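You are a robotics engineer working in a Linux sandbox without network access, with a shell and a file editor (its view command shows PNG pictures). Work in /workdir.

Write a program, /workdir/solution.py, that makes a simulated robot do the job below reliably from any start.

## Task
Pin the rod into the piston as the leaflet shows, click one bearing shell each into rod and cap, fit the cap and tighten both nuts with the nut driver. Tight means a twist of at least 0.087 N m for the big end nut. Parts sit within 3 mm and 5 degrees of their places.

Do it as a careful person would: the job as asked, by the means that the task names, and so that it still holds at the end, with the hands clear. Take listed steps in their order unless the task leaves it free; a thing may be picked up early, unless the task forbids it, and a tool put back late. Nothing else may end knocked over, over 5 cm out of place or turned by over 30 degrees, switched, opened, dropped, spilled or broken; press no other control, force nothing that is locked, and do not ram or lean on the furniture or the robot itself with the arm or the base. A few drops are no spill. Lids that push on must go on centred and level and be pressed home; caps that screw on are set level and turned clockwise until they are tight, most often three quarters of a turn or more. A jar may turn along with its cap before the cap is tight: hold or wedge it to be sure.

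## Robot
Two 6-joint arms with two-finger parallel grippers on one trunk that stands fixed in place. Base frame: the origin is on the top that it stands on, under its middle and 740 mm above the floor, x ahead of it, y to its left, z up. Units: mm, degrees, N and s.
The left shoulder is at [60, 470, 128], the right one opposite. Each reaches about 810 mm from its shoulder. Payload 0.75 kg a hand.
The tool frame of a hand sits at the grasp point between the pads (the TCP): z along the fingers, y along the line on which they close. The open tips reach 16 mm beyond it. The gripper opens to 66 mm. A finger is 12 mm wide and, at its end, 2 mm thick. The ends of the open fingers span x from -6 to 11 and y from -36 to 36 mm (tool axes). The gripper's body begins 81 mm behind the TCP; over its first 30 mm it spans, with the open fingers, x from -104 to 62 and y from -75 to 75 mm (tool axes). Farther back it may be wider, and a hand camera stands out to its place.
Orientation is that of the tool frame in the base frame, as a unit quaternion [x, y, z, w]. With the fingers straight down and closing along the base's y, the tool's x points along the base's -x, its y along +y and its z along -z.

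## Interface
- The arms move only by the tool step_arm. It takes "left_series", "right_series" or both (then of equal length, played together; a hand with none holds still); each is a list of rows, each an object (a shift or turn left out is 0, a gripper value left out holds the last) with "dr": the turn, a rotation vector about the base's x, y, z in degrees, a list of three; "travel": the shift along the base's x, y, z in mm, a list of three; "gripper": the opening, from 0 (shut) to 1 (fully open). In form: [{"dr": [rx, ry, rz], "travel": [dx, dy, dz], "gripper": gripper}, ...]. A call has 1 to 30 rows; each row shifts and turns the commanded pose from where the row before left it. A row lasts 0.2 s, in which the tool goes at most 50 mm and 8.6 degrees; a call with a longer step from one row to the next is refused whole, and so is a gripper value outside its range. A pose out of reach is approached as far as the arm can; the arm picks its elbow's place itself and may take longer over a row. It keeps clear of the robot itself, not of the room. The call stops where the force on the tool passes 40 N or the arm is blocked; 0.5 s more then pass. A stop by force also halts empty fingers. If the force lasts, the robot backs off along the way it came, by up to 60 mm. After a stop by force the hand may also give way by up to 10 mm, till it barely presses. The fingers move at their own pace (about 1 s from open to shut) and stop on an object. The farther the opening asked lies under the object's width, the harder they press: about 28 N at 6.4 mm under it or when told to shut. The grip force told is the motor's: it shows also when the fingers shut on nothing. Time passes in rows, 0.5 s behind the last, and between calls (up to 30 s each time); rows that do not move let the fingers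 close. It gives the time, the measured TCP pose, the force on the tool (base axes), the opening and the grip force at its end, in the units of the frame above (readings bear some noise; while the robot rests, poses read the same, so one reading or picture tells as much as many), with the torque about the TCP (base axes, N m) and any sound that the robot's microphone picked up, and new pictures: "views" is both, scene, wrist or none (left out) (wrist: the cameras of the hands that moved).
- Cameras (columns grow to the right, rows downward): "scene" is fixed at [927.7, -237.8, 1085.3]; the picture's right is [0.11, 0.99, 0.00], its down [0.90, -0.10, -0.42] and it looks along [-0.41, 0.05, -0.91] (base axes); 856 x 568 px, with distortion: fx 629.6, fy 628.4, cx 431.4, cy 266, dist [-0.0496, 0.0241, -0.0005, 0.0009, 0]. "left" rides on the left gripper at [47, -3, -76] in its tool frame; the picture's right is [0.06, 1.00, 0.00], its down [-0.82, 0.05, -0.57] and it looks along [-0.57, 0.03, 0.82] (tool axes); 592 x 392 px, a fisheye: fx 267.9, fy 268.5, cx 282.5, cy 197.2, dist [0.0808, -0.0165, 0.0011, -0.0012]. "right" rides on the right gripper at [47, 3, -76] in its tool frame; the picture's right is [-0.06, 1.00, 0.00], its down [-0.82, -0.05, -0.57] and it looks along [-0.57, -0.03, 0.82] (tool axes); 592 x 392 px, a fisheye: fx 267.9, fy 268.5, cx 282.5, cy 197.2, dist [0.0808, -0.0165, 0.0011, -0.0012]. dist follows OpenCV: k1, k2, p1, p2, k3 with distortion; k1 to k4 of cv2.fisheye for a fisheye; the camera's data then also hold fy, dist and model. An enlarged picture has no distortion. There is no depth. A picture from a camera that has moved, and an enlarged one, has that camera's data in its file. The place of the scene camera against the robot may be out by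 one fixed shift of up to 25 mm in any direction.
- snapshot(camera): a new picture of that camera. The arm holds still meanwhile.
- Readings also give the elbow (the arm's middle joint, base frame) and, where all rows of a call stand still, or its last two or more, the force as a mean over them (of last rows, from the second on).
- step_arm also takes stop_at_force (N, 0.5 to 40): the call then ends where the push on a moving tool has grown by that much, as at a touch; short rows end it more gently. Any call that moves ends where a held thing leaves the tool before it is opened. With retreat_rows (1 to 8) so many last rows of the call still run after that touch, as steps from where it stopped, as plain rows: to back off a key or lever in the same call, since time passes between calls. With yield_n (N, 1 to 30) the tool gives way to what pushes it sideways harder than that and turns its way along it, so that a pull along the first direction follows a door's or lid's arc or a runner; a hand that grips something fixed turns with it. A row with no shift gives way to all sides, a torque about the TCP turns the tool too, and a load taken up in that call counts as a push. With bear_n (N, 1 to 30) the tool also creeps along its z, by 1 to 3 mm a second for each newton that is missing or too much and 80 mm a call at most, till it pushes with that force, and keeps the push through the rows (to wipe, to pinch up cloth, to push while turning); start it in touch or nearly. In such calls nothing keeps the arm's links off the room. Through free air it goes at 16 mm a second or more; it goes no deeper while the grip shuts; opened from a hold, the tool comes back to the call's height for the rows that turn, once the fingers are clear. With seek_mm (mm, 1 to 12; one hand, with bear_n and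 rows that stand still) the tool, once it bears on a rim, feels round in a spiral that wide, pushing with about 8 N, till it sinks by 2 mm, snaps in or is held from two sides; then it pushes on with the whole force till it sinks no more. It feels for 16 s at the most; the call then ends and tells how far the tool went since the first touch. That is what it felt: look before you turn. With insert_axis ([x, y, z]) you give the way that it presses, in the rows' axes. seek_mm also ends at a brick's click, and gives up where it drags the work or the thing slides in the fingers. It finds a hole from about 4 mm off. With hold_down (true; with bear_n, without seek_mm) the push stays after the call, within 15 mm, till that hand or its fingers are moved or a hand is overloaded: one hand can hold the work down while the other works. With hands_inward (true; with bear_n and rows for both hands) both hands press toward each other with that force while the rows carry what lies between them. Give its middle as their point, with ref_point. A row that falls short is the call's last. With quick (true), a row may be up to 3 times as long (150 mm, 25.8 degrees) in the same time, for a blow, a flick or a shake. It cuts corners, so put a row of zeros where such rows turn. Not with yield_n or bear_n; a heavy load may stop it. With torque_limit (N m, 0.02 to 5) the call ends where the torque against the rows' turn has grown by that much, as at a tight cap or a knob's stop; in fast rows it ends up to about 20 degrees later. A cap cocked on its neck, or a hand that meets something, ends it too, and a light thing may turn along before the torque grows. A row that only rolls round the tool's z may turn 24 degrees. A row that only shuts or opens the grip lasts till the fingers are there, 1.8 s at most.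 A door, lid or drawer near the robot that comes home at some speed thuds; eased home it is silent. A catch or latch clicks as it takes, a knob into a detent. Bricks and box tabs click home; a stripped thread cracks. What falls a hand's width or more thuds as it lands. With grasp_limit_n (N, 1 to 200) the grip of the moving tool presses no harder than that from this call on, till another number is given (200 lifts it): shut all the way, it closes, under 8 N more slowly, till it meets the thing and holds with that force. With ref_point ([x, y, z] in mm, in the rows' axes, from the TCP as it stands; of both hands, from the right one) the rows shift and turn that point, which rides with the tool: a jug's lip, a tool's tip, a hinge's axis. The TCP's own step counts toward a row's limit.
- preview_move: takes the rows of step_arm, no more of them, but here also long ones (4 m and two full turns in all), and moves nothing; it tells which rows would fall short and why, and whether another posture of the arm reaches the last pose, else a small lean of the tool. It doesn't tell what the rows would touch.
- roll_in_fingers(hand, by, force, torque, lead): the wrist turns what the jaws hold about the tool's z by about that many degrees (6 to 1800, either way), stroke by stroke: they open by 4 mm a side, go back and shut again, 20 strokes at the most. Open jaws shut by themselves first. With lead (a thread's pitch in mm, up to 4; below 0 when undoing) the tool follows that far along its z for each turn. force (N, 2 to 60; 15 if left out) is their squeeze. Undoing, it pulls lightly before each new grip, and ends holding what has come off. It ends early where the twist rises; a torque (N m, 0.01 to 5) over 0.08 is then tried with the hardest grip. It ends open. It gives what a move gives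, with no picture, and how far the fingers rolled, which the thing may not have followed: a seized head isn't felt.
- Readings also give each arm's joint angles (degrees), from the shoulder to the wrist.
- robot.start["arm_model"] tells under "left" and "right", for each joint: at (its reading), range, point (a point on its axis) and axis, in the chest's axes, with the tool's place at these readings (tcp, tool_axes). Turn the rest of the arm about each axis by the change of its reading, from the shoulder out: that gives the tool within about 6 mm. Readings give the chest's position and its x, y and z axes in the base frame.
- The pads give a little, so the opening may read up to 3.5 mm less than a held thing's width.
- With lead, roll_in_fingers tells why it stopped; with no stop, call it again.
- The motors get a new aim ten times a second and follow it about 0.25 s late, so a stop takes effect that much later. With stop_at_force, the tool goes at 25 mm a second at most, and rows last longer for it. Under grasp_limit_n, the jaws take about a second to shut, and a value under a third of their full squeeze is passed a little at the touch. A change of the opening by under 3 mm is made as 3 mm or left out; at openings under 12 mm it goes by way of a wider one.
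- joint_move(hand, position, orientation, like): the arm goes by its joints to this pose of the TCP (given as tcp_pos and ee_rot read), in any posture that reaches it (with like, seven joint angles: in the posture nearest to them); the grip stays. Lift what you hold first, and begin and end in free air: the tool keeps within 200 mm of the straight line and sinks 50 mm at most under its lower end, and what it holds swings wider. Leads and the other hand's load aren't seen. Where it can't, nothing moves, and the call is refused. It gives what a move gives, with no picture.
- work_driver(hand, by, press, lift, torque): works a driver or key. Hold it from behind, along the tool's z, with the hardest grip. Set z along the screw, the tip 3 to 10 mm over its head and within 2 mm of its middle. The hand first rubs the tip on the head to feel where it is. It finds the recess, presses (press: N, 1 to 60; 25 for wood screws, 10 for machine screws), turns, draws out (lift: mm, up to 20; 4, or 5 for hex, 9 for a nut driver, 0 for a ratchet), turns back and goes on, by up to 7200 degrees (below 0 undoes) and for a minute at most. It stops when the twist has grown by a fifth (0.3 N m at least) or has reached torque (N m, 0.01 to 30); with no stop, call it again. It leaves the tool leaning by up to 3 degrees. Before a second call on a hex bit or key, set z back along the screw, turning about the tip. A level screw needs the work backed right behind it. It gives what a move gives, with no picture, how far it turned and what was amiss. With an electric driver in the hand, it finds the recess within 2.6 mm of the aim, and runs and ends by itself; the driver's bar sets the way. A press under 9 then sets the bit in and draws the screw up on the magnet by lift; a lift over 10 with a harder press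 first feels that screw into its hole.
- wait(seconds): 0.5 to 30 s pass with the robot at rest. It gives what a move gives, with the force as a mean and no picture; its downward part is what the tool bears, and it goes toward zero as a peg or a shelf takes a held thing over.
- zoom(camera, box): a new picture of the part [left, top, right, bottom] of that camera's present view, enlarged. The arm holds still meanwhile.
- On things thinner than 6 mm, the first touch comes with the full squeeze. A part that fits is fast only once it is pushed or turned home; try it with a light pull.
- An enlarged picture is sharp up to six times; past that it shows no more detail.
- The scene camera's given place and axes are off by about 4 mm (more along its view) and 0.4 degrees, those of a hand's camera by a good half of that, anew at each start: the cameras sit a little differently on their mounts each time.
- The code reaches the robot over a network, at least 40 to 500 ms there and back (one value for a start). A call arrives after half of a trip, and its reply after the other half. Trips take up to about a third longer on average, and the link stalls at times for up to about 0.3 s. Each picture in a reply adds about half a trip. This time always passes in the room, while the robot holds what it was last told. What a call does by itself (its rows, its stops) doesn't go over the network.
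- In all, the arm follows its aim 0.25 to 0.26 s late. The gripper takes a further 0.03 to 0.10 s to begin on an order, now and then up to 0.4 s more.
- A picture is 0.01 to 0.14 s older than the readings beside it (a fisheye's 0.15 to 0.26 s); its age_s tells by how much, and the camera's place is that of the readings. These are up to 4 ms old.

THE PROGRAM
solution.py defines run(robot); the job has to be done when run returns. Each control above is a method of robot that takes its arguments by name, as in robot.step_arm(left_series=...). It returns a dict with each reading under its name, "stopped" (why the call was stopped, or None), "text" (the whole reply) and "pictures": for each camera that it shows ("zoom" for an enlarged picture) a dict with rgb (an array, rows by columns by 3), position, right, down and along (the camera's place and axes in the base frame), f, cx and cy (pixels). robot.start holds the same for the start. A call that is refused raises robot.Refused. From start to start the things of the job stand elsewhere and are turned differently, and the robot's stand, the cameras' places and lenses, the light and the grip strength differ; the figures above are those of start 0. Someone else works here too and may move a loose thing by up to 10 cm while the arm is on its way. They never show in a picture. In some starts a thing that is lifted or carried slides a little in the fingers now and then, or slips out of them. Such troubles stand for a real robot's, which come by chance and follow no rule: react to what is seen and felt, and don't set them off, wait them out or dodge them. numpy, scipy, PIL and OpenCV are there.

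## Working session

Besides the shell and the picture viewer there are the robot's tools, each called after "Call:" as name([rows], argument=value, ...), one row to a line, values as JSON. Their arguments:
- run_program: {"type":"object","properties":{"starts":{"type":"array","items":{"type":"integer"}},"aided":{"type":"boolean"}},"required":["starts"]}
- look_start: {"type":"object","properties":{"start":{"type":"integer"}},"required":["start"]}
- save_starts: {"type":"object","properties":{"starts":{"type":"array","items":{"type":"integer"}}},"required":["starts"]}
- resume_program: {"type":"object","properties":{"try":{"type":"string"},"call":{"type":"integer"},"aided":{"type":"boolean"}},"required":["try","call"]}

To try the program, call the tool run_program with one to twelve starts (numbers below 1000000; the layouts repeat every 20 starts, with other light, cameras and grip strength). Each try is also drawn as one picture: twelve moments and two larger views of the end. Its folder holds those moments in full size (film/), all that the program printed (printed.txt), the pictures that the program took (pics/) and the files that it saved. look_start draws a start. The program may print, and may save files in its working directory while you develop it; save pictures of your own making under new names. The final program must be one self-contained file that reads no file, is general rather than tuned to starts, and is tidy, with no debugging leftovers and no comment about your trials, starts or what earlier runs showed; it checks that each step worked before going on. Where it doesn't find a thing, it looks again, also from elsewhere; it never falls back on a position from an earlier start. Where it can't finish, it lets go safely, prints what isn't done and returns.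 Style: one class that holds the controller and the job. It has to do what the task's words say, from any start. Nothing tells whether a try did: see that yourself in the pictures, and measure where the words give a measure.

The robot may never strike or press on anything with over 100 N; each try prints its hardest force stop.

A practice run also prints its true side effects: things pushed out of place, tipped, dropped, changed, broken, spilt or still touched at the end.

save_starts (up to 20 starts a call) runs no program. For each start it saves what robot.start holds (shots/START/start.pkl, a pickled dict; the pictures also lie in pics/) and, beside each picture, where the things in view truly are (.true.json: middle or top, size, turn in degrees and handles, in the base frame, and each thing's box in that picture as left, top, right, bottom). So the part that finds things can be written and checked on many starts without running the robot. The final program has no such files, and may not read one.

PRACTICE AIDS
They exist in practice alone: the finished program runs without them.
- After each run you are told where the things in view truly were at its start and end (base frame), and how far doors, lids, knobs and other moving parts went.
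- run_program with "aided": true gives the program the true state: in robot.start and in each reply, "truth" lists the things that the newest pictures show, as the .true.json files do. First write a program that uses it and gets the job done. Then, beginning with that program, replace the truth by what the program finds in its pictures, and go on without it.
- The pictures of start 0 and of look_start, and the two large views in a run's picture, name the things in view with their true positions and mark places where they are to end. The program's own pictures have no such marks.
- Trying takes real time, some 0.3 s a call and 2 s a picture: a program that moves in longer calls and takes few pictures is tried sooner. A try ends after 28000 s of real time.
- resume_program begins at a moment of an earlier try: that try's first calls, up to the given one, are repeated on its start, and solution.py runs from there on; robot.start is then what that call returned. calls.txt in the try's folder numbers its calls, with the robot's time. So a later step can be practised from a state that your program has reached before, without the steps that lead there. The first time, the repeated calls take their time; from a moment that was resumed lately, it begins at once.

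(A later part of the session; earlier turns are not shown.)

```bash
cd /workdir; sed -n 1,390p src/e_job.py
```

```text
# ---------------------------------------------------------------- the job

NUTS = ("nut 1", "nut 2")
PARTS = ("piston", "rod", "pin", "cap", "shell 1", "shell 2", "driver", *NUTS)
HOME_DOUBTS = {"piston": spread((0.3, 0.3, 0.1), (0.1, 0.1, 1)), "rod": spread((0.7, 0.7, 0.2), (0.4, 0.4, 1.5)),
               "pin": spread((1.5, 0.2, 0.2), (0.01, 0.2, 0.2)), "cap": spread((0.8, 0.8, 0.2), (1, 0.3, 1.5)),
               "shell 1": spread((0.8, 0.3, 0.3), (6, 1, 1)), "shell 2": spread((0.8, 0.3, 0.3), (6, 1, 1)),
               "driver": spread((0.5, 0.5, 0.1), (0.7, 0.7, 5))}
ARM_DOUBTS = {"base": spread((15, 15, 3), (0.4, 0.4, 1)), "joints": spread((1, 0.6, 0.6), (3.5, 2.2, 3.5)),
              "rest": spread(0.4, (0.17, 0.17, 0.3)), "camera": spread(2.2, 0.2)}
PARKING = {"left": np.array([-25.0, -20, 90, 0, 100, 0]), "right": np.array([25.0, -20, 90, 0, 100, 0])}
LEAST_MOVES = np.array([0.12, 0.15, 0.25, 0.45, 0.3, 0.45])
MOVE_NOISE = spread(0.45, 0.13)
FRICTION_DOUBT = np.diag([0.01, 0.04, 0.04, 0.04, 0.04, 0.04, 0.03, 0.05, 0.06, 0.04, 0.04, 0.04]) ** 2
LIMIT = 60  # what costs more than this is not tried
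TWIST_GRIP = 8  # N; on the six-sided handle this carries well over the twist that makes a nut tight
HALVES, SIXTHS = spin(2, [0, 180]), spin(2, range(0, 360, 60))
FINGERTIPS = np.array([PAD + [0, 8, 0], PAD - [0, 8, 0], PAD - 15 * Z])


class Unfinished(Exception):
    """A step could not be done."""


def hand_poses(point, tilt, heading, roll=0, depth=5):
    """Poses of the tool whose pads have the point so deep between them, for each tilt from straight down."""
    out = spin(2, heading) @ spin(1, 180 - np.asarray(tilt, float)) @ spin(2, roll) @ pose(depth * Z - PAD)
    out[..., :3, 3] += point
    return out


def grips(width, gap, points, tilts, headings, depth=3, turns=(np.eye(4),), mirror=False, avoid=None, rolls=(0, 180),
          cost=0, final=False):
    """Ways to hold a thing, in its own frame: how wide it is there, how far to open and the poses of the tool.

    Those that come near the boxes to avoid cost more. A final grip can put the thing in its place.
    """
    poses = np.array([hand_poses(*choice, depth) for choice in itertools.product(points, tilts, headings, rolls)])
    if mirror:
        poses = np.r_[poses, np.diag([1, -1, 1, 1]) @ poses @ np.diag([1, -1, 1, 1])]
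    poses = (np.reshape(turns, (-1, 1, 4, 4)) @ poses).reshape(-1, 4, 4)
    room = np.full(len(poses), 2) if avoid is None else clearance(poses, hand_body(gap), obstacles([(np.eye(4), avoid)]), 2)
    return Record(width=width, gap=gap, depth=depth, final=final, poses=poses, costs=cost + short_of(room, 2, 0.6))


def only(grip, poses, costs):
    """The same kind of grip at just these poses."""
    return Record(**dict(vars(grip), poses=poses, costs=costs))


def handling(name, boxes):
    """How a part is handled: its final grips, and the relay grips that get it from where it lies into one of those.

    A part with rests is put down in one of them in between; the others pass from hand to hand, leaning so far.
    """
    final, relay = functools.partial(grips, final=True), grips
    lean, rests, lying = 180, [], HALVES @ inv(ON_SIDE)
    if name == "piston":
        finals = relays = [final(4.2, 12, [(-16.8, -28.3, 61.5)], (50, 52, 54, 56), [-29], 3, HALVES, True, rolls=[0])]
        rests = RESTS["piston"]
    elif name == "rod":
        finals = [final(21, 30, [(0, 0, z) for z in (-56, -63, -70, -84)], [*range(45, 81, 5), *range(90, 131, 10)],
                        (0, 180), avoid=boxes)]
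        relays = [relay(20, 29, [(0, -7, -30), (0, -14, -27)], range(10, 41, 5), [90], 4, HALVES, avoid=boxes), *finals]
        lean = 10
    elif name == "pin":
        finals = [final(18, 25, [(23.5, 0, 0)], range(20, 56, 5), [180], 5.5, spin(0, range(0, 360, 30)))]
        relays = [relay(18, 25, [(x, 0, 0) for x in (0, 3)], range(5, 46, 5), [0], depth, spin(0, range(-20, 26, 5)),
                        cost=6 - depth) for depth in (6, 3)]
        relays.append(relay(56, 64, [(0, 0, 0)], range(0, 56, 5), (90, -90), 3, cost=3))
        lean = 90
    elif name == "cap":
        finals = [final(20, 30, [(0, -28.5, -12)], range(-30, 211, 5), [90], 3, HALVES, avoid=boxes)]
        relays = [*finals, relay(24, 34, [(-12, y, 2) for y in (-31, 31)], range(0, 51, 10), (90, -90), 3, lying)]
    elif name == "driver":
        turns = spin(2, range(0, 360, 30))
        finals = [final(30.5, 44, [(0, 0, 52), (0, 0, 58)], (55, 60, 65), [0], 9, turns, rolls=[0])]
        relays = [relay(30.5, gap, [(0, 0, 54), (0, 0, 84)], range(50, 131, 16), [0], depth, spin(2, range(0, 360, 15)), cost=8 - depth)
                  for gap, depth in ((44, 8), (38, 3.5))]
        lean = 40
    elif name in NUTS:
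        finals = [final(10, 18, [(0, 0, 7)], (44, 46, 48), [90], 2, SIXTHS, rolls=[0])]
        relays = [relay(10, 18, [(0, 0, 7)], range(0, 46, 5), [90], 2, SIXTHS),
                  relay(11.5, 19, [(0, 0, 5)], (40, 45, 50), [0], 0, HALVES, cost=5),
                  relay(9, 17, [(4.5, 0, 2)], range(0, 46, 5), (90, -90), 2, inv(ON_SIDE))]
        rests = RESTS["nut"]
    else:
        finals = [final(20.4, 30, [(0, -21.1, -2.5)], range(0, 76, 5), [90], 3.5, HALVES),
                  final(47, 53, [(x, 0, -2) for x in (-4, -8)], range(10, 61, 5), [0], 3.5, HALVES)]
        relays = [finals[0], relay(20.4, 30, [(0, 0, -22.3)], range(130, 231, 10), [90], 6),
                  relay(2.5, 14, [(-22.3, 0, 4)], range(0, 51, 10), (90, -90), 3, spin(0, range(-60, 61, 20))[:, None] @ lying)]
        lean = 60
    return Record(finals=finals, relays=relays, lean=lean, rests=[T for T, _ in rests])


def pokes(point, way, tilts, headings):
    """Ways to press on a point of a thing with the shut fingertips, whose foremost corner then lies there."""
    out = grips(0, 0, [(0, 0, 0)], tilts, headings, -0.7)
    corners = out.poses[:, :3, 0] * 4.9
    out.poses[:, :3, 3] += point - corners * np.sign(corners @ way)[:, None]
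    return out


def corner_poses(point, gap, angles):
    """For rows of heading, tilt, side tilt and roll, the tool's poses with the lowest corner of its fingertips at the point."""
    out = spin(2, angles[:, 0]) @ spin(1, 180 - angles[:, 1]) @ spin(0, angles[:, 2]) @ spin(2, angles[:, 3])
    corners = PAD - np.sign(out[:, 2, :3]) * [4.9, gap / 2 + 0.4, 0]
    out[:, :3, 3] = point - np.einsum("nij,nj->ni", out[:, :3, :3], corners)
    return out


def clash(first, first_poses, second, second_poses):
    """How much each pair of grips on one thing gets in each other's way, also while one hand comes or goes."""
    boxes, cost = obstacles([(np.eye(4), hand_boxes(first.gap))]), 0
    for leaving, coming, want in ((0, 0, 6), (0, 40, 10), (35, 0, 10)):
        relative = np.linalg.inv(backed(first_poses, leaving))[:, None] @ backed(second_poses, coming)
        cost += short_of(clearance(relative, hand_body(second.gap), boxes, want), want, want / 4)
    return cost.reshape(len(first_poses), -1)


def grounded(grip, rest):
    """How much each pose of a grip is hindered by the ground on which the thing lies in this rest."""
    return short_of(clearance(rest @ grip.poses, hand_body(grip.gap), obstacles([(np.eye(4), GROUND_BOXES[0])]), 3), 3, 0.8)


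def between_pads(held, scale=1.0):
    """The doubt about a thing that the fingers hold at this pose."""
    C = carried(inv(pose(PAD - 4 * Z)) @ held)
    return C @ spread((0.7, 0.2, 0.7), (1.2, 2.5, 0.8)) @ C.T * scale ** 2


def in_world(doubt, T):
    """A doubt that is told in the world's axes, in those of a thing at this pose."""
    C = carried(pose(turn=turn_of(T)))
    return C @ doubt @ C.T


def backed(T, distance):
    """The pose of a tool that has backed away along its fingers."""
    return T @ pose(-distance * Z)


def screwed(angle):
    """The move of a nut that is turned clockwise by so many degrees."""
    return pose(-angle / 360 * PITCH * Z, -angle * Z)


def eased(count):
    """About so many shares of a way, up to 1, that start and end gently."""
    share = np.linspace(0, 1, int(count) + 2)[1:]
    return share - 0.12 * np.sin(2 * np.pi * share)


def short_of(have, want, scale):
    return (np.maximum(want - have, 0) / scale) ** 2


class PistonJob:
    """Drives the two arms and builds the piston and rod."""

    def __init__(self, robot):
        self.robot = robot
        self.lenses = robot.start["pictures"]
        self.models = {"board": board_model(), "leaflet": leaflet_model(), "piston": piston_model(), "rod": rod_model(),
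                       "pin": pin_model(), "cap": cap_model(), "shell 1": shell_model(), "shell 2": shell_model(),
                       "driver": driver_model(), "nut 1": nut_model(), "nut 2": nut_model()}
        self.handling = {name: handling(name, self.models[name].boxes) for name in PARTS}
        self.things = {name: Record(pose=pose(place), parent=None, shape=self.models[name].shape)
                       for name, place in {"board": (0, 0, 0), **HOMES}.items()}
        self.lost, self.clicks, self.backdrop = set(), 0, None
        doubts = {**dict.fromkeys((*PARTS, "scene camera"), spread(1, 1)), **HOME_DOUBTS,
                  **{f"{side} {key}": doubt for side in SIDES for key, doubt in ARM_DOUBTS.items()}}
        self.slots = {name: slice(6 * k, 6 * k + 6) for k, name in enumerate(doubts)}
        self.doubt = block_diag(*doubts.values())
        self.arms = {}
        for side in SIDES:
            posture = read_posture(robot.start, side)
            self.arms[side] = Record(posture=posture, command=tool_pose(side, posture - sag(posture)), base=np.eye(4),
                                     offsets=np.zeros(6), rest=np.zeros(6), bias=np.zeros(6), play=np.zeros(6),
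                                     friction_doubt=FRICTION_DOUBT, grip=None)
            self.things[side] = Record(pose=np.eye(4), parent=None, shape=None)
            self.things[side + " camera"] = Record(pose=CAMERA_MOUNTS[side], parent=side, shape=None)
        self.take_in(robot.start)

    # ------------------------------------------------------------ what is known, and how well

    def take_in(self, reply):
        """Notes the readings of a reply, and whether the fingers still hold what they took."""
        self.clicks += "snap" in (reply.get("heard") or "")
        for side, arm in self.arms.items():
            self.note_posture(side, read_posture(reply, side))
            arm.gap = reply[side + "_finger_gap"]
            self.things[side].shape = hand_shape(round(arm.gap))
        for side, arm in self.arms.items():
            name = self.load(side)
            if name and arm.gap < 0.45 * arm.grip.width:
                self.put(name, self.where(name), spread(1, 1))
                self.miss_thing(name, "slipped out of the fingers")
        return reply

    def miss_thing(self, name, how):
        self.lost.add(name)
        raise Unfinished(f"the {name} {how}")

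    def note_posture(self, side, posture):
        """What the arm's model leaves unexplained is forgotten as the arm moves on."""
        arm = self.arms[side]
        kept = np.exp(-norm((posture - arm.posture) * LEVERS) / 200)
        self.forget(side + " rest", kept, ARM_DOUBTS["rest"])
        arm.posture, arm.rest = posture, arm.rest * kept
        kept = kept ** 0.25
        arm.bias, arm.play = arm.bias * kept, arm.play * kept
        arm.friction_doubt = kept ** 2 * arm.friction_doubt + (1 - kept ** 2) * FRICTION_DOUBT
        self.things[side].pose = self.true_pose(side, posture)

    def forget(self, name, kept, doubt):
        slot = self.slots[name]
        self.doubt[slot] *= kept
        self.doubt[:, slot] *= kept
        self.doubt[slot, slot] += (1 - kept ** 2) * doubt

    def true_pose(self, side, posture):
        arm = self.arms[side]
        return arm.base @ tool_pose(side, posture + arm.offsets) @ pose(*arm.rest.reshape(2, 3))

    def posture(self, side, T):
        """The readings at which the tool truly has this pose."""
        arm = self.arms[side]
        return posture_for(side, inv(arm.base) @ T @ inv(pose(*arm.rest.reshape(2, 3)))) - arm.offsets

    def where(self, name):
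        return world_pose(self.things, name)

    def holder(self, name):
        """The hand that carries a thing, or None."""
        return next((side for side in SIDES if side in lineage(self.things, name)), None)

    def load(self, side):
        """The part that a hand's fingers hold, or None."""
        return next((name for name in PARTS if name in self.things and self.things[name].parent == side), None)

    def offset(self, name, T):
        """The shift and the turn by which a thing is off a pose, in that pose's axes."""
        return twist_of(inv(T) @ self.where(name)).reshape(2, 3)

    def root(self, name):
        """The part that a thing is built onto, or the thing itself."""
        return [link for link in lineage(self.things, name) if link not in SIDES][-1]

    def twist_rows(self, name):
        """How the twist of a thing or a tool depends on all that is in doubt."""
        rows = np.zeros((6, len(self.doubt)))
        if name in SIDES:
            posture = self.arms[name].posture + self.arms[name].offsets
            rows[:, self.slots[name + " base"]] = carried(tool_pose(name, posture))
            rows[:, self.slots[name + " joints"]] = jacobian(name, posture)
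            name += " rest"
        rows[:, self.slots[name]] = np.eye(6)
        return rows

    def learn(self, result):
        """Takes in what a fit found out about its free things."""
        rows = np.concatenate([self.twist_rows(name) for name in result.poses])
        prior = rows @ self.doubt @ rows.T
        gain = np.linalg.solve(prior, rows @ self.doubt).T
        self.doubt = self.doubt - gain @ (prior - result.covariance) @ gain.T
        self.doubt = (self.doubt + self.doubt.T) / 2
        step = {name: (gain @ result.twists)[slot] for name, slot in self.slots.items()}
        for name in set(step) & set(self.things):
            self.things[name].pose = self.things[name].pose @ pose(*step[name].reshape(2, 3))
        for side, arm in self.arms.items():
            arm.base = arm.base @ pose(*step[side + " base"].reshape(2, 3))
            arm.offsets, arm.rest = arm.offsets + step[side + " joints"], arm.rest + step[side + " rest"]
            self.things[side].pose = self.true_pose(side, arm.posture)

    def put(self, name, T, doubt, parent=None):
        """Notes that a thing has this pose on its parent, or in the world."""
        self.things[name] = Record(pose=T, parent=parent, shape=self.models[name].shape if name in self.models else None)
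        slot = self.slots[name]
        self.doubt[slot], self.doubt[:, slot] = 0, 0
        self.doubt[slot, slot] = doubt

    def unsettle(self, name, doubt):
        """Notes that a thing may have shifted."""
        self.doubt[self.slots[name], self.slots[name]] += doubt

    def jolt(self, shift, turn):
        """Notes that the board may have slid, which moves both arms and the scene camera in its frame."""
        rows = np.zeros((len(self.doubt), 6))
        rows[self.slots["scene camera"]] = carried(self.where("scene camera"))
        for side, arm in self.arms.items():
            rows[self.slots[side + " base"]] = carried(arm.base)
        self.doubt += rows @ spread((shift, shift, 0), (0, 0, turn)) @ rows.T

    def rattle(self, name, place, doubt, kept):
        """Notes that a thing may have shifted within its play round a place, or that place turned by half a turn."""
        T = self.things[name].pose
        place = place @ spin(2, 180 * (T[:3, 0] @ place[:3, 0] < 0))
        self.things[name].pose = place @ pose(*kept * twist_of(inv(place) @ T).reshape(2, 3))
        self.forget(name, kept, doubt)

    # ------------------------------------------------------------ looking

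    def find_board(self, view):
        """Searches the whole scene picture for the board."""
        camera, before = camera_pose(view.picture), self.things.get("scene camera")
        things = {name: self.things[name] for name in ("board", *HOMES) if name == "board" or not before}
        found = []
        for board, _ in search_plane(view.picture, camera, things["board"].shape, np.eye(4), np.arange(280, 700, 10),
                                     np.arange(-240, 241, 10), np.arange(-75, 76, 3), 3, 4):
            things["scene camera"] = Record(pose=inv(board) @ camera, parent=None, shape=None)
            C = carried(things["scene camera"].pose)
            found.append(fit([view], things, ["scene camera"], C @ spread(12, (0.4, 0.4, 2)) @ C.T + spread(1, 0.3), set(things)))
        best = max(found, key=lambda result: result.score)
        if best.match["board"][0] < 0.4:
            raise Unfinished("the parts board is not to be seen")
        slide = flattened(best.poses["scene camera"] @ inv(before.pose if before else camera))
        for side, arm in self.arms.items():
            arm.base = slide @ arm.base
            self.things[side].pose = self.true_pose(side, arm.posture)
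        if before:
            before.pose = slide @ before.pose
        else:
            self.put("scene camera", best.poses["scene camera"], 4 * best.covariance)

    def follow_board(self):
        """Learns from the scene camera how far the board has slid."""
        view = self.view("scene")
        self.jolt(5, 1)
        result = self.match([view], (), ("board",), 3)
        if result.share < 0.55:
            self.find_board(view)
            result = self.match([view], (), ("board",), 3)
        self.learn(result)
        self.recognise([self.view("scene", box_points(np.array([(-90, 90, -170, 170, 0, 160)]), 999))], (), least=0.5)

    def find_leaflet(self, view):
        """Finds the leaflet, which stands where the elbows pass."""
        things = {name: self.things[name] for name in ("board", "scene camera")}
        found, C, shape = [], carried(LEAFLET_LEAN), self.models["leaflet"].shape
        for T, _ in search_plane(view.picture, self.where("scene camera"), shape, LEAFLET_LEAN, np.arange(-500, -180, 8),
                                 np.arange(-300, 301, 8), np.arange(-40, 41, 2), 2, 6):
            things["leaflet"] = Record(pose=T, parent=None, shape=shape)
            found.append(fit([view], things, ["leaflet"], C @ spread((6, 6, 0.5), (0.1, 0.1, 1.5)) @ C.T, {"leaflet"}))
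        T = max(found, key=lambda result: result.score).poses["leaflet"]
        self.things["leaflet"] = Record(pose=inv(self.where("scene camera")) @ T, parent="scene camera", shape=shape)

    def nut_spots(self, view, known):
        """The places where a view shows brass, the clearest first, but not that of the known nuts."""
        camera = self.where(view.carrier)
        spots = [(score, place) for ground in (BOARD_TOP, 0) for score, place in brass_spots(view.picture, camera, ground + 5)
                 if ground_at(place) == ground]
        taken, places = [self.where(name)[:3, 3] for name in known], []
        for _, place in sorted(spots, key=lambda spot: -spot[0]):
            if all(norm(np.cross(unit(place - camera[:3, 3]), other - place)) > 22 for other in taken + places):
                places.append(place - 5 * Z)
        return places

    def spot_nuts(self, view):
        """Notes roughly where the nuts lie that are not known yet."""
        missing = [name for name in NUTS if name not in self.things]
        for name, place in zip(missing, missing and self.nut_spots(view, set(NUTS) - set(missing))):
            self.put(name, pose(place), spread((3, 3, 0.1), (0.1, 0.1, 15)))

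    def find_mount(self, side, picture):
        """Learns from the hand's own fingers where its camera sits."""
        camera = side + " camera"
        things = {side: Record(pose=np.eye(4), parent=None, shape=finger_lines(self.arms[side].gap)),
                  camera: self.things[camera]}
        slot = self.slots[camera]
        result = fit([Record(picture=picture, carrier=camera, mount=np.eye(4))], things, [camera],
                     self.doubt[slot, slot], {side}, tries=100)
        if result.match[side][0] > 0.7:
            self.learn(result)
            self.unsettle(camera, spread(0.12, 0.02))

    def pause(self):
        """Lets the arms come to rest, since pictures are older than the readings."""
        self.take_in(self.robot.wait(seconds=0.5))

    def view(self, camera, points=None):
        """A new picture of a camera, enlarged on these points of the world."""
        lens = self.lenses[camera]
        if points is None:
            picture = self.robot.snapshot(camera=camera)["pictures"][camera]
            picture = straightened(picture) if camera == "scene" else picture
        else:
            size = np.array(lens["rgb"].shape[1::-1])
```

```bash
cd /workdir; sed -n 391,770p src/e_job.py
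```

```text
            pixels = project(lens, apply(inv(self.where(camera + " camera")), points)).clip(0, size)
            half = np.maximum(np.ptp(pixels, axis=0).max() / 2 + 6, size / 12 if camera == "scene" else 55)
            half = np.minimum(half, size / 2 if camera == "scene" else 170)
            middle = ((pixels.min(0) + pixels.max(0)) / 2).clip(half, size - half)
            box = np.r_[middle - half, middle + half].round().astype(int).tolist()
            picture = self.robot.zoom(camera=camera, box=box)["pictures"]["zoom"]
        return Record(picture=picture, carrier=camera + " camera", mount=np.eye(4))

    def body(self, name):
        return bundled(box_points(self.models[name].boxes, 9), 0.0)

    def corners(self, name):
        return apply(self.where(name), box_points(self.models[name].boxes, 999))

    def match(self, views, names, marks, seeds):
        """Fits the named things, and the cameras to the marks; the share tells how well the worst of them shows."""
        seen = [*names, *(view.carrier for view in views)]
        free = list(dict.fromkeys(link for name in seen for link in lineage(self.things, name)))
        rows = np.concatenate([self.twist_rows(name) for name in free])
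        prior, best = rows @ self.doubt @ rows.T, None
        for seed in range(seeds):
            result = fit(views, self.things, free, prior, {*names, *marks}, seed)
            best = result if best is None or result.score > best.score else best
            met = np.array([best.match.get(name, (0, 0)) for name in names or marks])
            best.share = met[:, 0].min() if names else met[:, 1].sum() / max(sum(met[:, 1] / met[:, 0].clip(0.01)), 1)
            if best.share > 0.75:
                break
        return best

    def recognise(self, views, names, marks=("board",), least=0.6):
        """Learns from the views if the named things all show as they should; returns those that do not."""
        for name in set(map(self.root, names)):
            self.unsettle(name, spread(0.06, 0.06))
        result = self.match(views, names, marks, 6)
        if result.share > least:
            self.learn(result)
        return [name for name in names if result.match.get(name, (0, 0))[0] <= least]

    def rediscover(self, views, name, poses, doubt, parent=None, least=0.66):
        """Tries these poses for a thing, and takes the best if it shows as it should."""
        things, known, found = dict(self.things), self.doubt.copy(), []
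        for T in poses:
            self.put(name, T, doubt(T), parent)
            found.append((self.match(views, [name], ("board",), 1), T))
        found = [(result, T) for result, T in found if result.share > least]
        if found:
            result, T = max(found, key=lambda pair: pair[0].share * np.sqrt(pair[0].match[name][1]))
            self.put(name, T, doubt(T), parent)
            self.learn(result)
            self.unsettle(name, doubt(T) / 4)
        else:
            self.things, self.doubt = things, known
        return bool(found)

    def find_in_hand(self, name):
        """Looks for a thing that has slid or turned between the pads."""
        side, held = self.things[name].parent, self.things[name].pose
        view = self.view(side, apply(self.things[side].pose, box_points(np.array([(-45, 45, -35, 35, -15, 45)]), 99)))
        plane, slides = pose(PAD - 4 * Z, (90, 0, 0)), np.arange(-20, 21, 1.0)
        found = search_plane(view.picture, inv(plane) @ self.things[side + " camera"].pose, self.models[name].shape,
                             inv(plane) @ held, slides, slides, np.arange(-60, 61, 3), 2, 12,
                             [(self.things[side].shape, inv(plane))])
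        return self.rediscover([view], name, [held] + [plane @ T for T, _ in found], lambda T: between_pads(T, 2), side)

    def look(self, cameras, names, points=None, marks=("board",), turns=()):
        """Takes enlarged pictures of the named things and learns where they are; tells whether they were there.

        The first of them may also have turned about its z by one of the turns.
        """
        self.pause()
        points = np.concatenate([self.corners(name) for name in names]) if points is None else points
        views = [self.view(camera, points) for camera in cameras]
        self.find_turn(views, names, marks, turns)
        astray = self.recognise(views, names, marks)
        if not astray:
            return True
        self.follow_board()
        for name in set(map(self.root, astray)):
            if self.things[name].parent in SIDES:
                self.find_in_hand(name)
            else:
                self.unsettle(name, spread(1.2, 1.5))
        self.find_turn(views, names, marks, turns)
        return not self.recognise(views, names, marks)

    def find_turn(self, views, names, marks, turns):
        """Gives the first of the named things that one of the turns about its z which suits the views best."""
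        thing, scores = self.things[names[0]], {}
        T = thing.pose
        for turn in turns:
            thing.pose = T @ spin(2, turn)
            scores[turn] = self.match(views, names, marks, 1).score
        thing.pose = T @ spin(2, max(scores, key=scores.get, default=0))

    def search(self, view, name, place, reach):
        """Looks in a view for a part that rests on the board or the table within reach of a place."""
        camera, shape, step = self.where(view.carrier), self.models[name].shape, reach / 22
        xs, ys = place[:2, None] + np.arange(-22, 23) * step
        tolerance = int(np.clip(round(0.5 * step * view.picture["f"] / norm(camera[:3, 3] - place)), 1, 6))
        last, found = self.where(name) if name in self.things else np.eye(4), []
        for ground in {ground_at((x, y)) for x in xs[::11] for y in ys[::11]}:
            for rest, period in RESTS[name.split()[0]]:
                size = np.linalg.norm(apply(rest, shape.points)[:, :2], axis=1).max()
                yaws = np.arange(-period / 2, period / 2, np.clip(np.degrees(step / size), 3, 10))
                yaws += turn_of(flattened(last @ inv(rest)))[2]
                found += [(score, T) for T, score in search_plane(view.picture, camera, shape, pose(ground * Z) @ rest, xs, ys, yaws, tolerance, 4)
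                          if ground_at(apply(T @ inv(rest), 0 * Z)) == ground]
        poses = [T for _, T in sorted(found, key=lambda pair: -pair[0])[:10]]
        flat, leaning = spread((step + 0.7, step + 0.7, 0.2), (0.3, 0.3, 5)), spread(step + 2, 8)
        return (self.rediscover([view], name, poses, functools.partial(in_world, flat), least=0.7)
                or name not in NUTS and self.rediscover([view], name, poses[:5], functools.partial(in_world, leaning), least=0.74))

    # ------------------------------------------------------------ moving

    def play(self, side, commands, gaps=(), **options):
        """Sends commanded postures as rows, some with a new gap; returns the last reply, early if a call was stopped."""
        arm, rows, gaps = self.arms[side], [], dict(gaps)
        for k, T in enumerate(tool_pose(side, np.array(commands))):
            travel, turn = T[:3, 3] - arm.command[:3, 3], turn_of(T @ inv(arm.command))
            count = int(max(norm(travel) / 48, norm(turn) / 8.3) / (3 if options.get("quick") else 1)) + 1
            travel, turn = np.round(travel / count, 1), np.round(turn / count, 2)
            still = norm(travel) < 0.15 and norm(turn) < 0.025
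            rows += [{} if still else {"travel": travel.tolist(), "dr": turn.tolist()} for _ in range(count)]
            if gaps.get(k) is not None:
                rows[-count]["gripper"] = float(np.clip(gaps[k] / 66, 0, 1))
            if not still:
                arm.command = pose(arm.command[:3, 3] + count * travel, turn_of(pose(turn=count * turn) @ arm.command))
        for part in np.array_split(rows, -(-len(rows) // 30)):
            reply = self.take_in(self.robot.step_arm(**{side + "_series": list(part)}, **options))
            if reply["stopped"]:
                arm.command = tool_pose(side, arm.posture)
                break
        return reply

    def holding(self, side, posture):
        """The command that just holds the arm and its load in a posture."""
        command = posture - sag(posture) + self.arms[side].bias
        for name, (weight, height) in LOADS.items():
            if self.holder(name) == side:
                middle = apply(inv(self.things[side].pose) @ self.where(name), height * Z)
                command += give(side, posture, weight * tool_pose(side, posture)[2, :3], middle)
        return command

    def commands(self, side, way):
        """The commands that bring the joints to these postures in turn, in spite of their sag and friction."""
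        arm = self.arms[side]
        moves = np.diff(np.r_[[arm.posture], way], axis=0)
        rest = np.array([self.holding(side, posture) for posture in way])
        return rest + np.sign(moves) * (slack(way, moves) + arm.play)

    def adapt(self, side, aim, moves):
        """Learns about sag and friction from how near a move through free air came to its aim."""
        arm, back = self.arms[side], np.linalg.inv(jacobian(side, aim))
        noise = back @ MOVE_NOISE @ back.T + np.diag(np.where(np.abs(moves) > 0.5 * LEAST_MOVES, 0.02, 0.15) ** 2)
        rows = np.c_[np.eye(6), np.diag(np.sign(moves))]
        gain = np.linalg.solve(rows @ arm.friction_doubt @ rows.T + noise, rows @ arm.friction_doubt).T
        step = gain @ (aim - arm.posture).clip(-1, 1)
        arm.bias, arm.play = arm.bias + step[:6], arm.play + step[6:]
        arm.friction_doubt = arm.friction_doubt - gain @ rows @ arm.friction_doubt + 0.03 * FRICTION_DOUBT

    def follow(self, side, corners, step, **options):
        """Goes through these postures at about step mm a row, easing in and out."""
        corners = np.array([self.arms[side].posture, *corners])
        lengths = np.r_[0, np.cumsum(np.linalg.norm(np.diff(corners, axis=0) * LEVERS, axis=1))]
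        share = eased(lengths[-1] / step * 1.3)
        way = np.array([np.interp(share * lengths[-1], lengths, joint) for joint in corners.T]).T
        return self.play(side, self.commands(side, way), **options)

    def command(self, side, posture):
        """Gives the joints a new command close to the last; this is more exact than rows are."""
        arm, T = self.arms[side], tool_pose(side, posture)
        if joint_room(posture) > 0:
            try:
                like = np.insert(posture * JOINT_SIGNS[side], 2, 0).tolist()
                reply = self.take_in(self.robot.joint_move(hand=side, position=T[:3, 3].tolist(), like=like,
                                                           orientation=Rotation.from_matrix(T[:3, :3]).as_quat().tolist()))
                arm.command = tool_pose(side, arm.posture) if reply["stopped"] else T
                return reply
            except self.robot.Refused:
                pass
        return self.play(side, np.linspace(posture_for(side, arm.command), posture, 3)[1:], yield_n=30)

    def move(self, side, goal, push=None):
        """A short, straight move of the tool to a pose, through free air or with a push (N) on what it meets."""
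        aim = self.posture(side, goal)
        moves = aim - self.arms[side].posture
        lead = 0 if push is None else give(side, aim, push @ goal[:3, :3])
        reply = self.command(side, self.commands(side, aim[None])[0] + lead)
        if push is None and not reply["stopped"]:
            self.adapt(side, aim, moves)
        return reply

    def glide(self, side, goal, step=12, push=None):
        """Goes straight to a pose in short moves, which keep closer to the line than a long one does."""
        start = self.things[side].pose
        twist = twist_of(inv(start) @ goal).reshape(2, 3)
        count = int(norm(twist[0]) / step) + 1
        for k in range(count):
            self.move(side, start @ pose(*twist * (k + 1) / count), push)

    def shove(self, side, goal, way, force, most, step=2.5):
        """Pushes on along a way to a pose, harder while that sticks; returns how far the tool stayed behind."""
        def behind():
            return (goal - self.things[side].pose)[:3, 3] @ way

        while behind() > 0.8 and force <= most:
            rest = max(behind() - step, 0)
            self.move(side, pose(-rest * way) @ goal, force * way)
            force = max(force + np.clip(0.7 * (behind() - rest), -1, 2), 0)
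        return behind()

    def widest_arc(self, sides, centre, tools, gap, without):
        """The longest clockwise stroke round the z of a centre: the hand, its first pose on the centre and the angle."""
        turns, arcs = spin(2, np.arange(0, -360, -5)), []
        for side, T in itertools.product(sides, tools):
            poses = centre @ turns @ T
            cost, postures = self.strain(side, poses, gap, without), self.posture(side, poses)
            good = (cost < 3.5) & (np.abs(postures - np.roll(postures, 1, 0)).max(1) < 25)
            for k in np.nonzero(good)[0]:
                count = int(np.cumprod(np.roll(good, -k)[:25]).sum())
                arcs.append((count - np.roll(cost, -k)[:count].mean(), side, turns[k] @ T, 5.0 * (count - 1)))
        if not arcs:
            raise Unfinished("no hand has room to turn there")
        return max(arcs, key=lambda arc: arc[0])[1:]

    def orbit(self, side, centre, T, angle, step):
        """The postures in which the tool swings clockwise round a stud, from its pose T on that, following the thread."""
        turns = eased(abs(angle) / step) * angle
        return self.posture(side, np.array([centre @ screwed(turn) @ T for turn in turns]))

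    def stroke(self, side, centre, T, angle, force, wide):
        """Shuts the fingers, swings them round a stud, opens them and swings back; returns their gap while shut."""
        way = self.orbit(side, centre, T, angle, 17)
        way = np.r_[way, way[-2::-1], [self.posture(side, centre @ T)]]
        out, back = np.split(self.commands(side, way), 2)
        arm = self.arms[side]
        self.play(side, [posture_for(side, arm.command), *out], {0: 20}, quick=True, grasp_limit_n=force)
        gap = arm.gap
        self.play(side, [posture_for(side, arm.command), *back], {0: wide}, quick=True, grasp_limit_n=200)
        return gap

    def bear(self, side, push=0 * Z, point=PAD):
        """Lets the arm rest where it is, or push from there with a point of the tool."""
        arm = self.arms[side]
        lead = give(side, arm.posture, push @ self.things[side].pose[:3, :3], point)
        return self.command(side, self.holding(side, arm.posture) + lead)

    def miss(self, side, goal, points):
        """How far these points of the tool are, in the world, from where they are at the goal."""
        return apply(self.things[side].pose, points) - apply(goal, points)

    def settle(self, side, goal, way, tolerance=0.5, points=FINGERTIPS, tries=5):
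        """Comes to a pose along a way, again and again till the points lie close to their places across that way."""
        arm, way = self.arms[side], unit(way)
        for attempt in range(tries):
            aim = self.posture(side, goal)
            moves = aim - self.posture(side, pose(-3 * way) @ goal)
            moves = np.where(moves < 0, -1, 1) * np.maximum(np.abs(moves), LEAST_MOVES)
            if attempt or (goal - self.things[side].pose)[:3, 3] @ way < 5:
                self.move(side, self.true_pose(side, aim - moves))
            self.move(side, goal)
            miss = self.miss(side, goal, points)
            miss = np.linalg.norm(miss - 0.6 * np.outer(miss @ way, way), axis=1).max()
            if miss < tolerance * (1 + 0.12 * attempt):
                break
        return miss

    def fingers(self, side, gap):
        """Opens or shuts the fingers; returns their gap."""
        self.take_in(self.robot.step_arm(**{side + "_series": [{"gripper": float(np.clip(gap / 66, 0, 1))}]},
                                         grasp_limit_n=200))
        return self.arms[side].gap

    # ------------------------------------------------------------ keeping clear

    def surroundings(self, side, without=()):
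        """The boxes that this arm has to keep out of."""
        other, base = OTHER[side], self.arms[side].base
        placed = [(self.where(name), self.models[name].boxes) for name in self.things if name in self.models
                  and self.holder(name) != side and not set(without) & set(lineage(self.things, name))]
        placed += [(base, ROOM_BOXES), (base @ pose(SHOULDERS[other]), FOOT_BOXES)]
        if "ground" not in without:
            placed.append((np.eye(4), GROUND_BOXES))
        if other not in without:
            placed += self.arm_boxes(other, self.arms[other].posture)
        return obstacles(placed)

    def arm_boxes(self, side, posture):
        arm = self.arms[side]
        placed = [(arm.base @ T, boxes) for T, boxes in zip(links(side, posture + arm.offsets), ARM_BOXES)]
        return placed + [(self.true_pose(side, posture), hand_boxes(arm.gap))]

    def travel(self, side, goal, gap=None, margin=20):
        """Goes to a pose or a posture through free air; the fingers change their gap as it sets out."""
        arm, boxes = self.arms[side], self.surroundings(side)
        bodies = [(np.eye(4), hand_body(round(arm.gap)), 0 if gap is None else 0.2)]
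        bodies += [] if gap is None else [(np.eye(4), hand_body(round(gap)), 0)]
        bodies += [(inv(self.things[side].pose) @ self.where(name), self.body(name), 0)
                   for name in PARTS if name in self.things and self.holder(name) == side]

        def level(postures):
            """The piston hangs by the rim of its skirt, so it has to stay upright."""
            if self.load(side) != "piston":
                return postures
            held = self.things["piston"].pose
            return self.posture(side, flattened(self.true_pose(side, postures) @ held, 1) @ inv(held))

        def room(postures):
            postures = level(postures)
            tools, gone = self.true_pose(side, postures), np.linalg.norm((postures - arm.posture) * LEVERS, axis=1)
            return np.min([arm_clearance(side, postures + arm.offsets, arm.base, boxes, margin + 1), 30 * joint_room(postures)]
                          + [clearance(tools @ T, body, boxes, margin + 1) + fading * gone for T, body, fading in bodies], 0)

        goal = goal if goal.ndim == 1 else self.posture(side, goal)
        path = room(goal[None])[0] > 0.5 and joint_room(goal) > 0 and (
            plan_path(arm.posture, goal, room, margin) or plan_path(arm.posture, goal, room, margin / 3))
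        if not path:
            raise Unfinished(f"there is no free way for the {side} arm")
        way = level(np.concatenate([between(a, b, 14) for a, b in zip(path, path[1:])]))
        if self.follow(side, way, 30 if self.load(side) else 45, gaps={0: gap})["stopped"]:
            raise Unfinished(f"the {side} arm met something on its way")
        if self.load(side):
            self.unsettle(self.load(side), in_world(spread((0.2, 0.2, 1.2), 0.3), self.where(self.load(side))))

    def park(self, side):
        if norm(self.arms[side].posture - PARKING[side]) > 5:
            self.travel(side, PARKING[side], margin=30)

    def strain(self, side, poses, gap, without=(), want=3, limit=60):
        """How awkward each pose of the tool is: near the end of a joint's range, or near something."""
        arm, boxes = self.arms[side], self.surroundings(side, (OTHER[side], *without))
        postures = self.posture(side, poses)
        room = joint_room(postures)
        cost = short_of(room, 30, 30) + short_of(room, 9, 5) + short_of(room, 1, 0.15) + short_of(poses[:, 2, 0], 0, 1)
        near = cost < limit
        if near.any():
            cost[near] += short_of(clearance(poses[near], hand_body(gap), boxes, want), want, want / 3.75)
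            near = cost < limit
        if near.any():
            room = arm_clearance(side, postures[near] + arm.offsets, arm.base, boxes, 18)
            cost[near] += short_of(room, 18, 6) + short_of(room, 3, 0.5)
        return cost

    def viewpoint(self, side, spot, distance, swing=0, roll=0):
        """A pose from which a hand's camera sees a spot, and how awkward it is."""
        dice, out = np.random.default_rng(1), spot - apply(self.arms[side].base, SHOULDERS[side])
        heading = np.degrees(np.arctan2(out[1], out[0])) + swing + dice.normal(0, 12, 200)
        poses = hand_poses(spot, dice.uniform(15, 60, 200), heading, roll) @ pose((distance / 3, 0, -distance))
        cost = self.strain(side, poses, 66) + short_of(clearance(poses, hand_body(66), self.surroundings(side), 45), 45, 8)
        return poses[cost.argmin()], cost.min()

    def look_over(self, spot, distance):
        """Brings a free hand's camera to where it sees a spot; returns the hand, or None if neither gets there."""
        choices = [(*self.viewpoint(side, spot, distance, swing), side)
                   for side in SIDES if not self.load(side) for swing in (0, -40, 40)]
        T, cost, side = min(choices, key=lambda choice: choice[1])
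        if cost < 30:
            self.park(OTHER[side])
            self.travel(side, T, gap=66, margin=30)
            self.pause()
            return side

    def calibrate(self, side):
        """Learns how the arm's readings are off, from a few views of the board."""
        spot = np.array([-20, 60 if side == "left" else -60, 70])
        for distance, swing, roll in ((230, 0, 0), (200, 35, 30), (170, -35, -30), (150, 0, 0)):
            self.travel(side, self.viewpoint(side, spot, distance, swing, roll)[0], margin=35)
            self.pause()
            view = self.view(side)
            self.recognise([view], (), ("board", *HOMES))
            self.spot_nuts(view)
        self.park(side)
```

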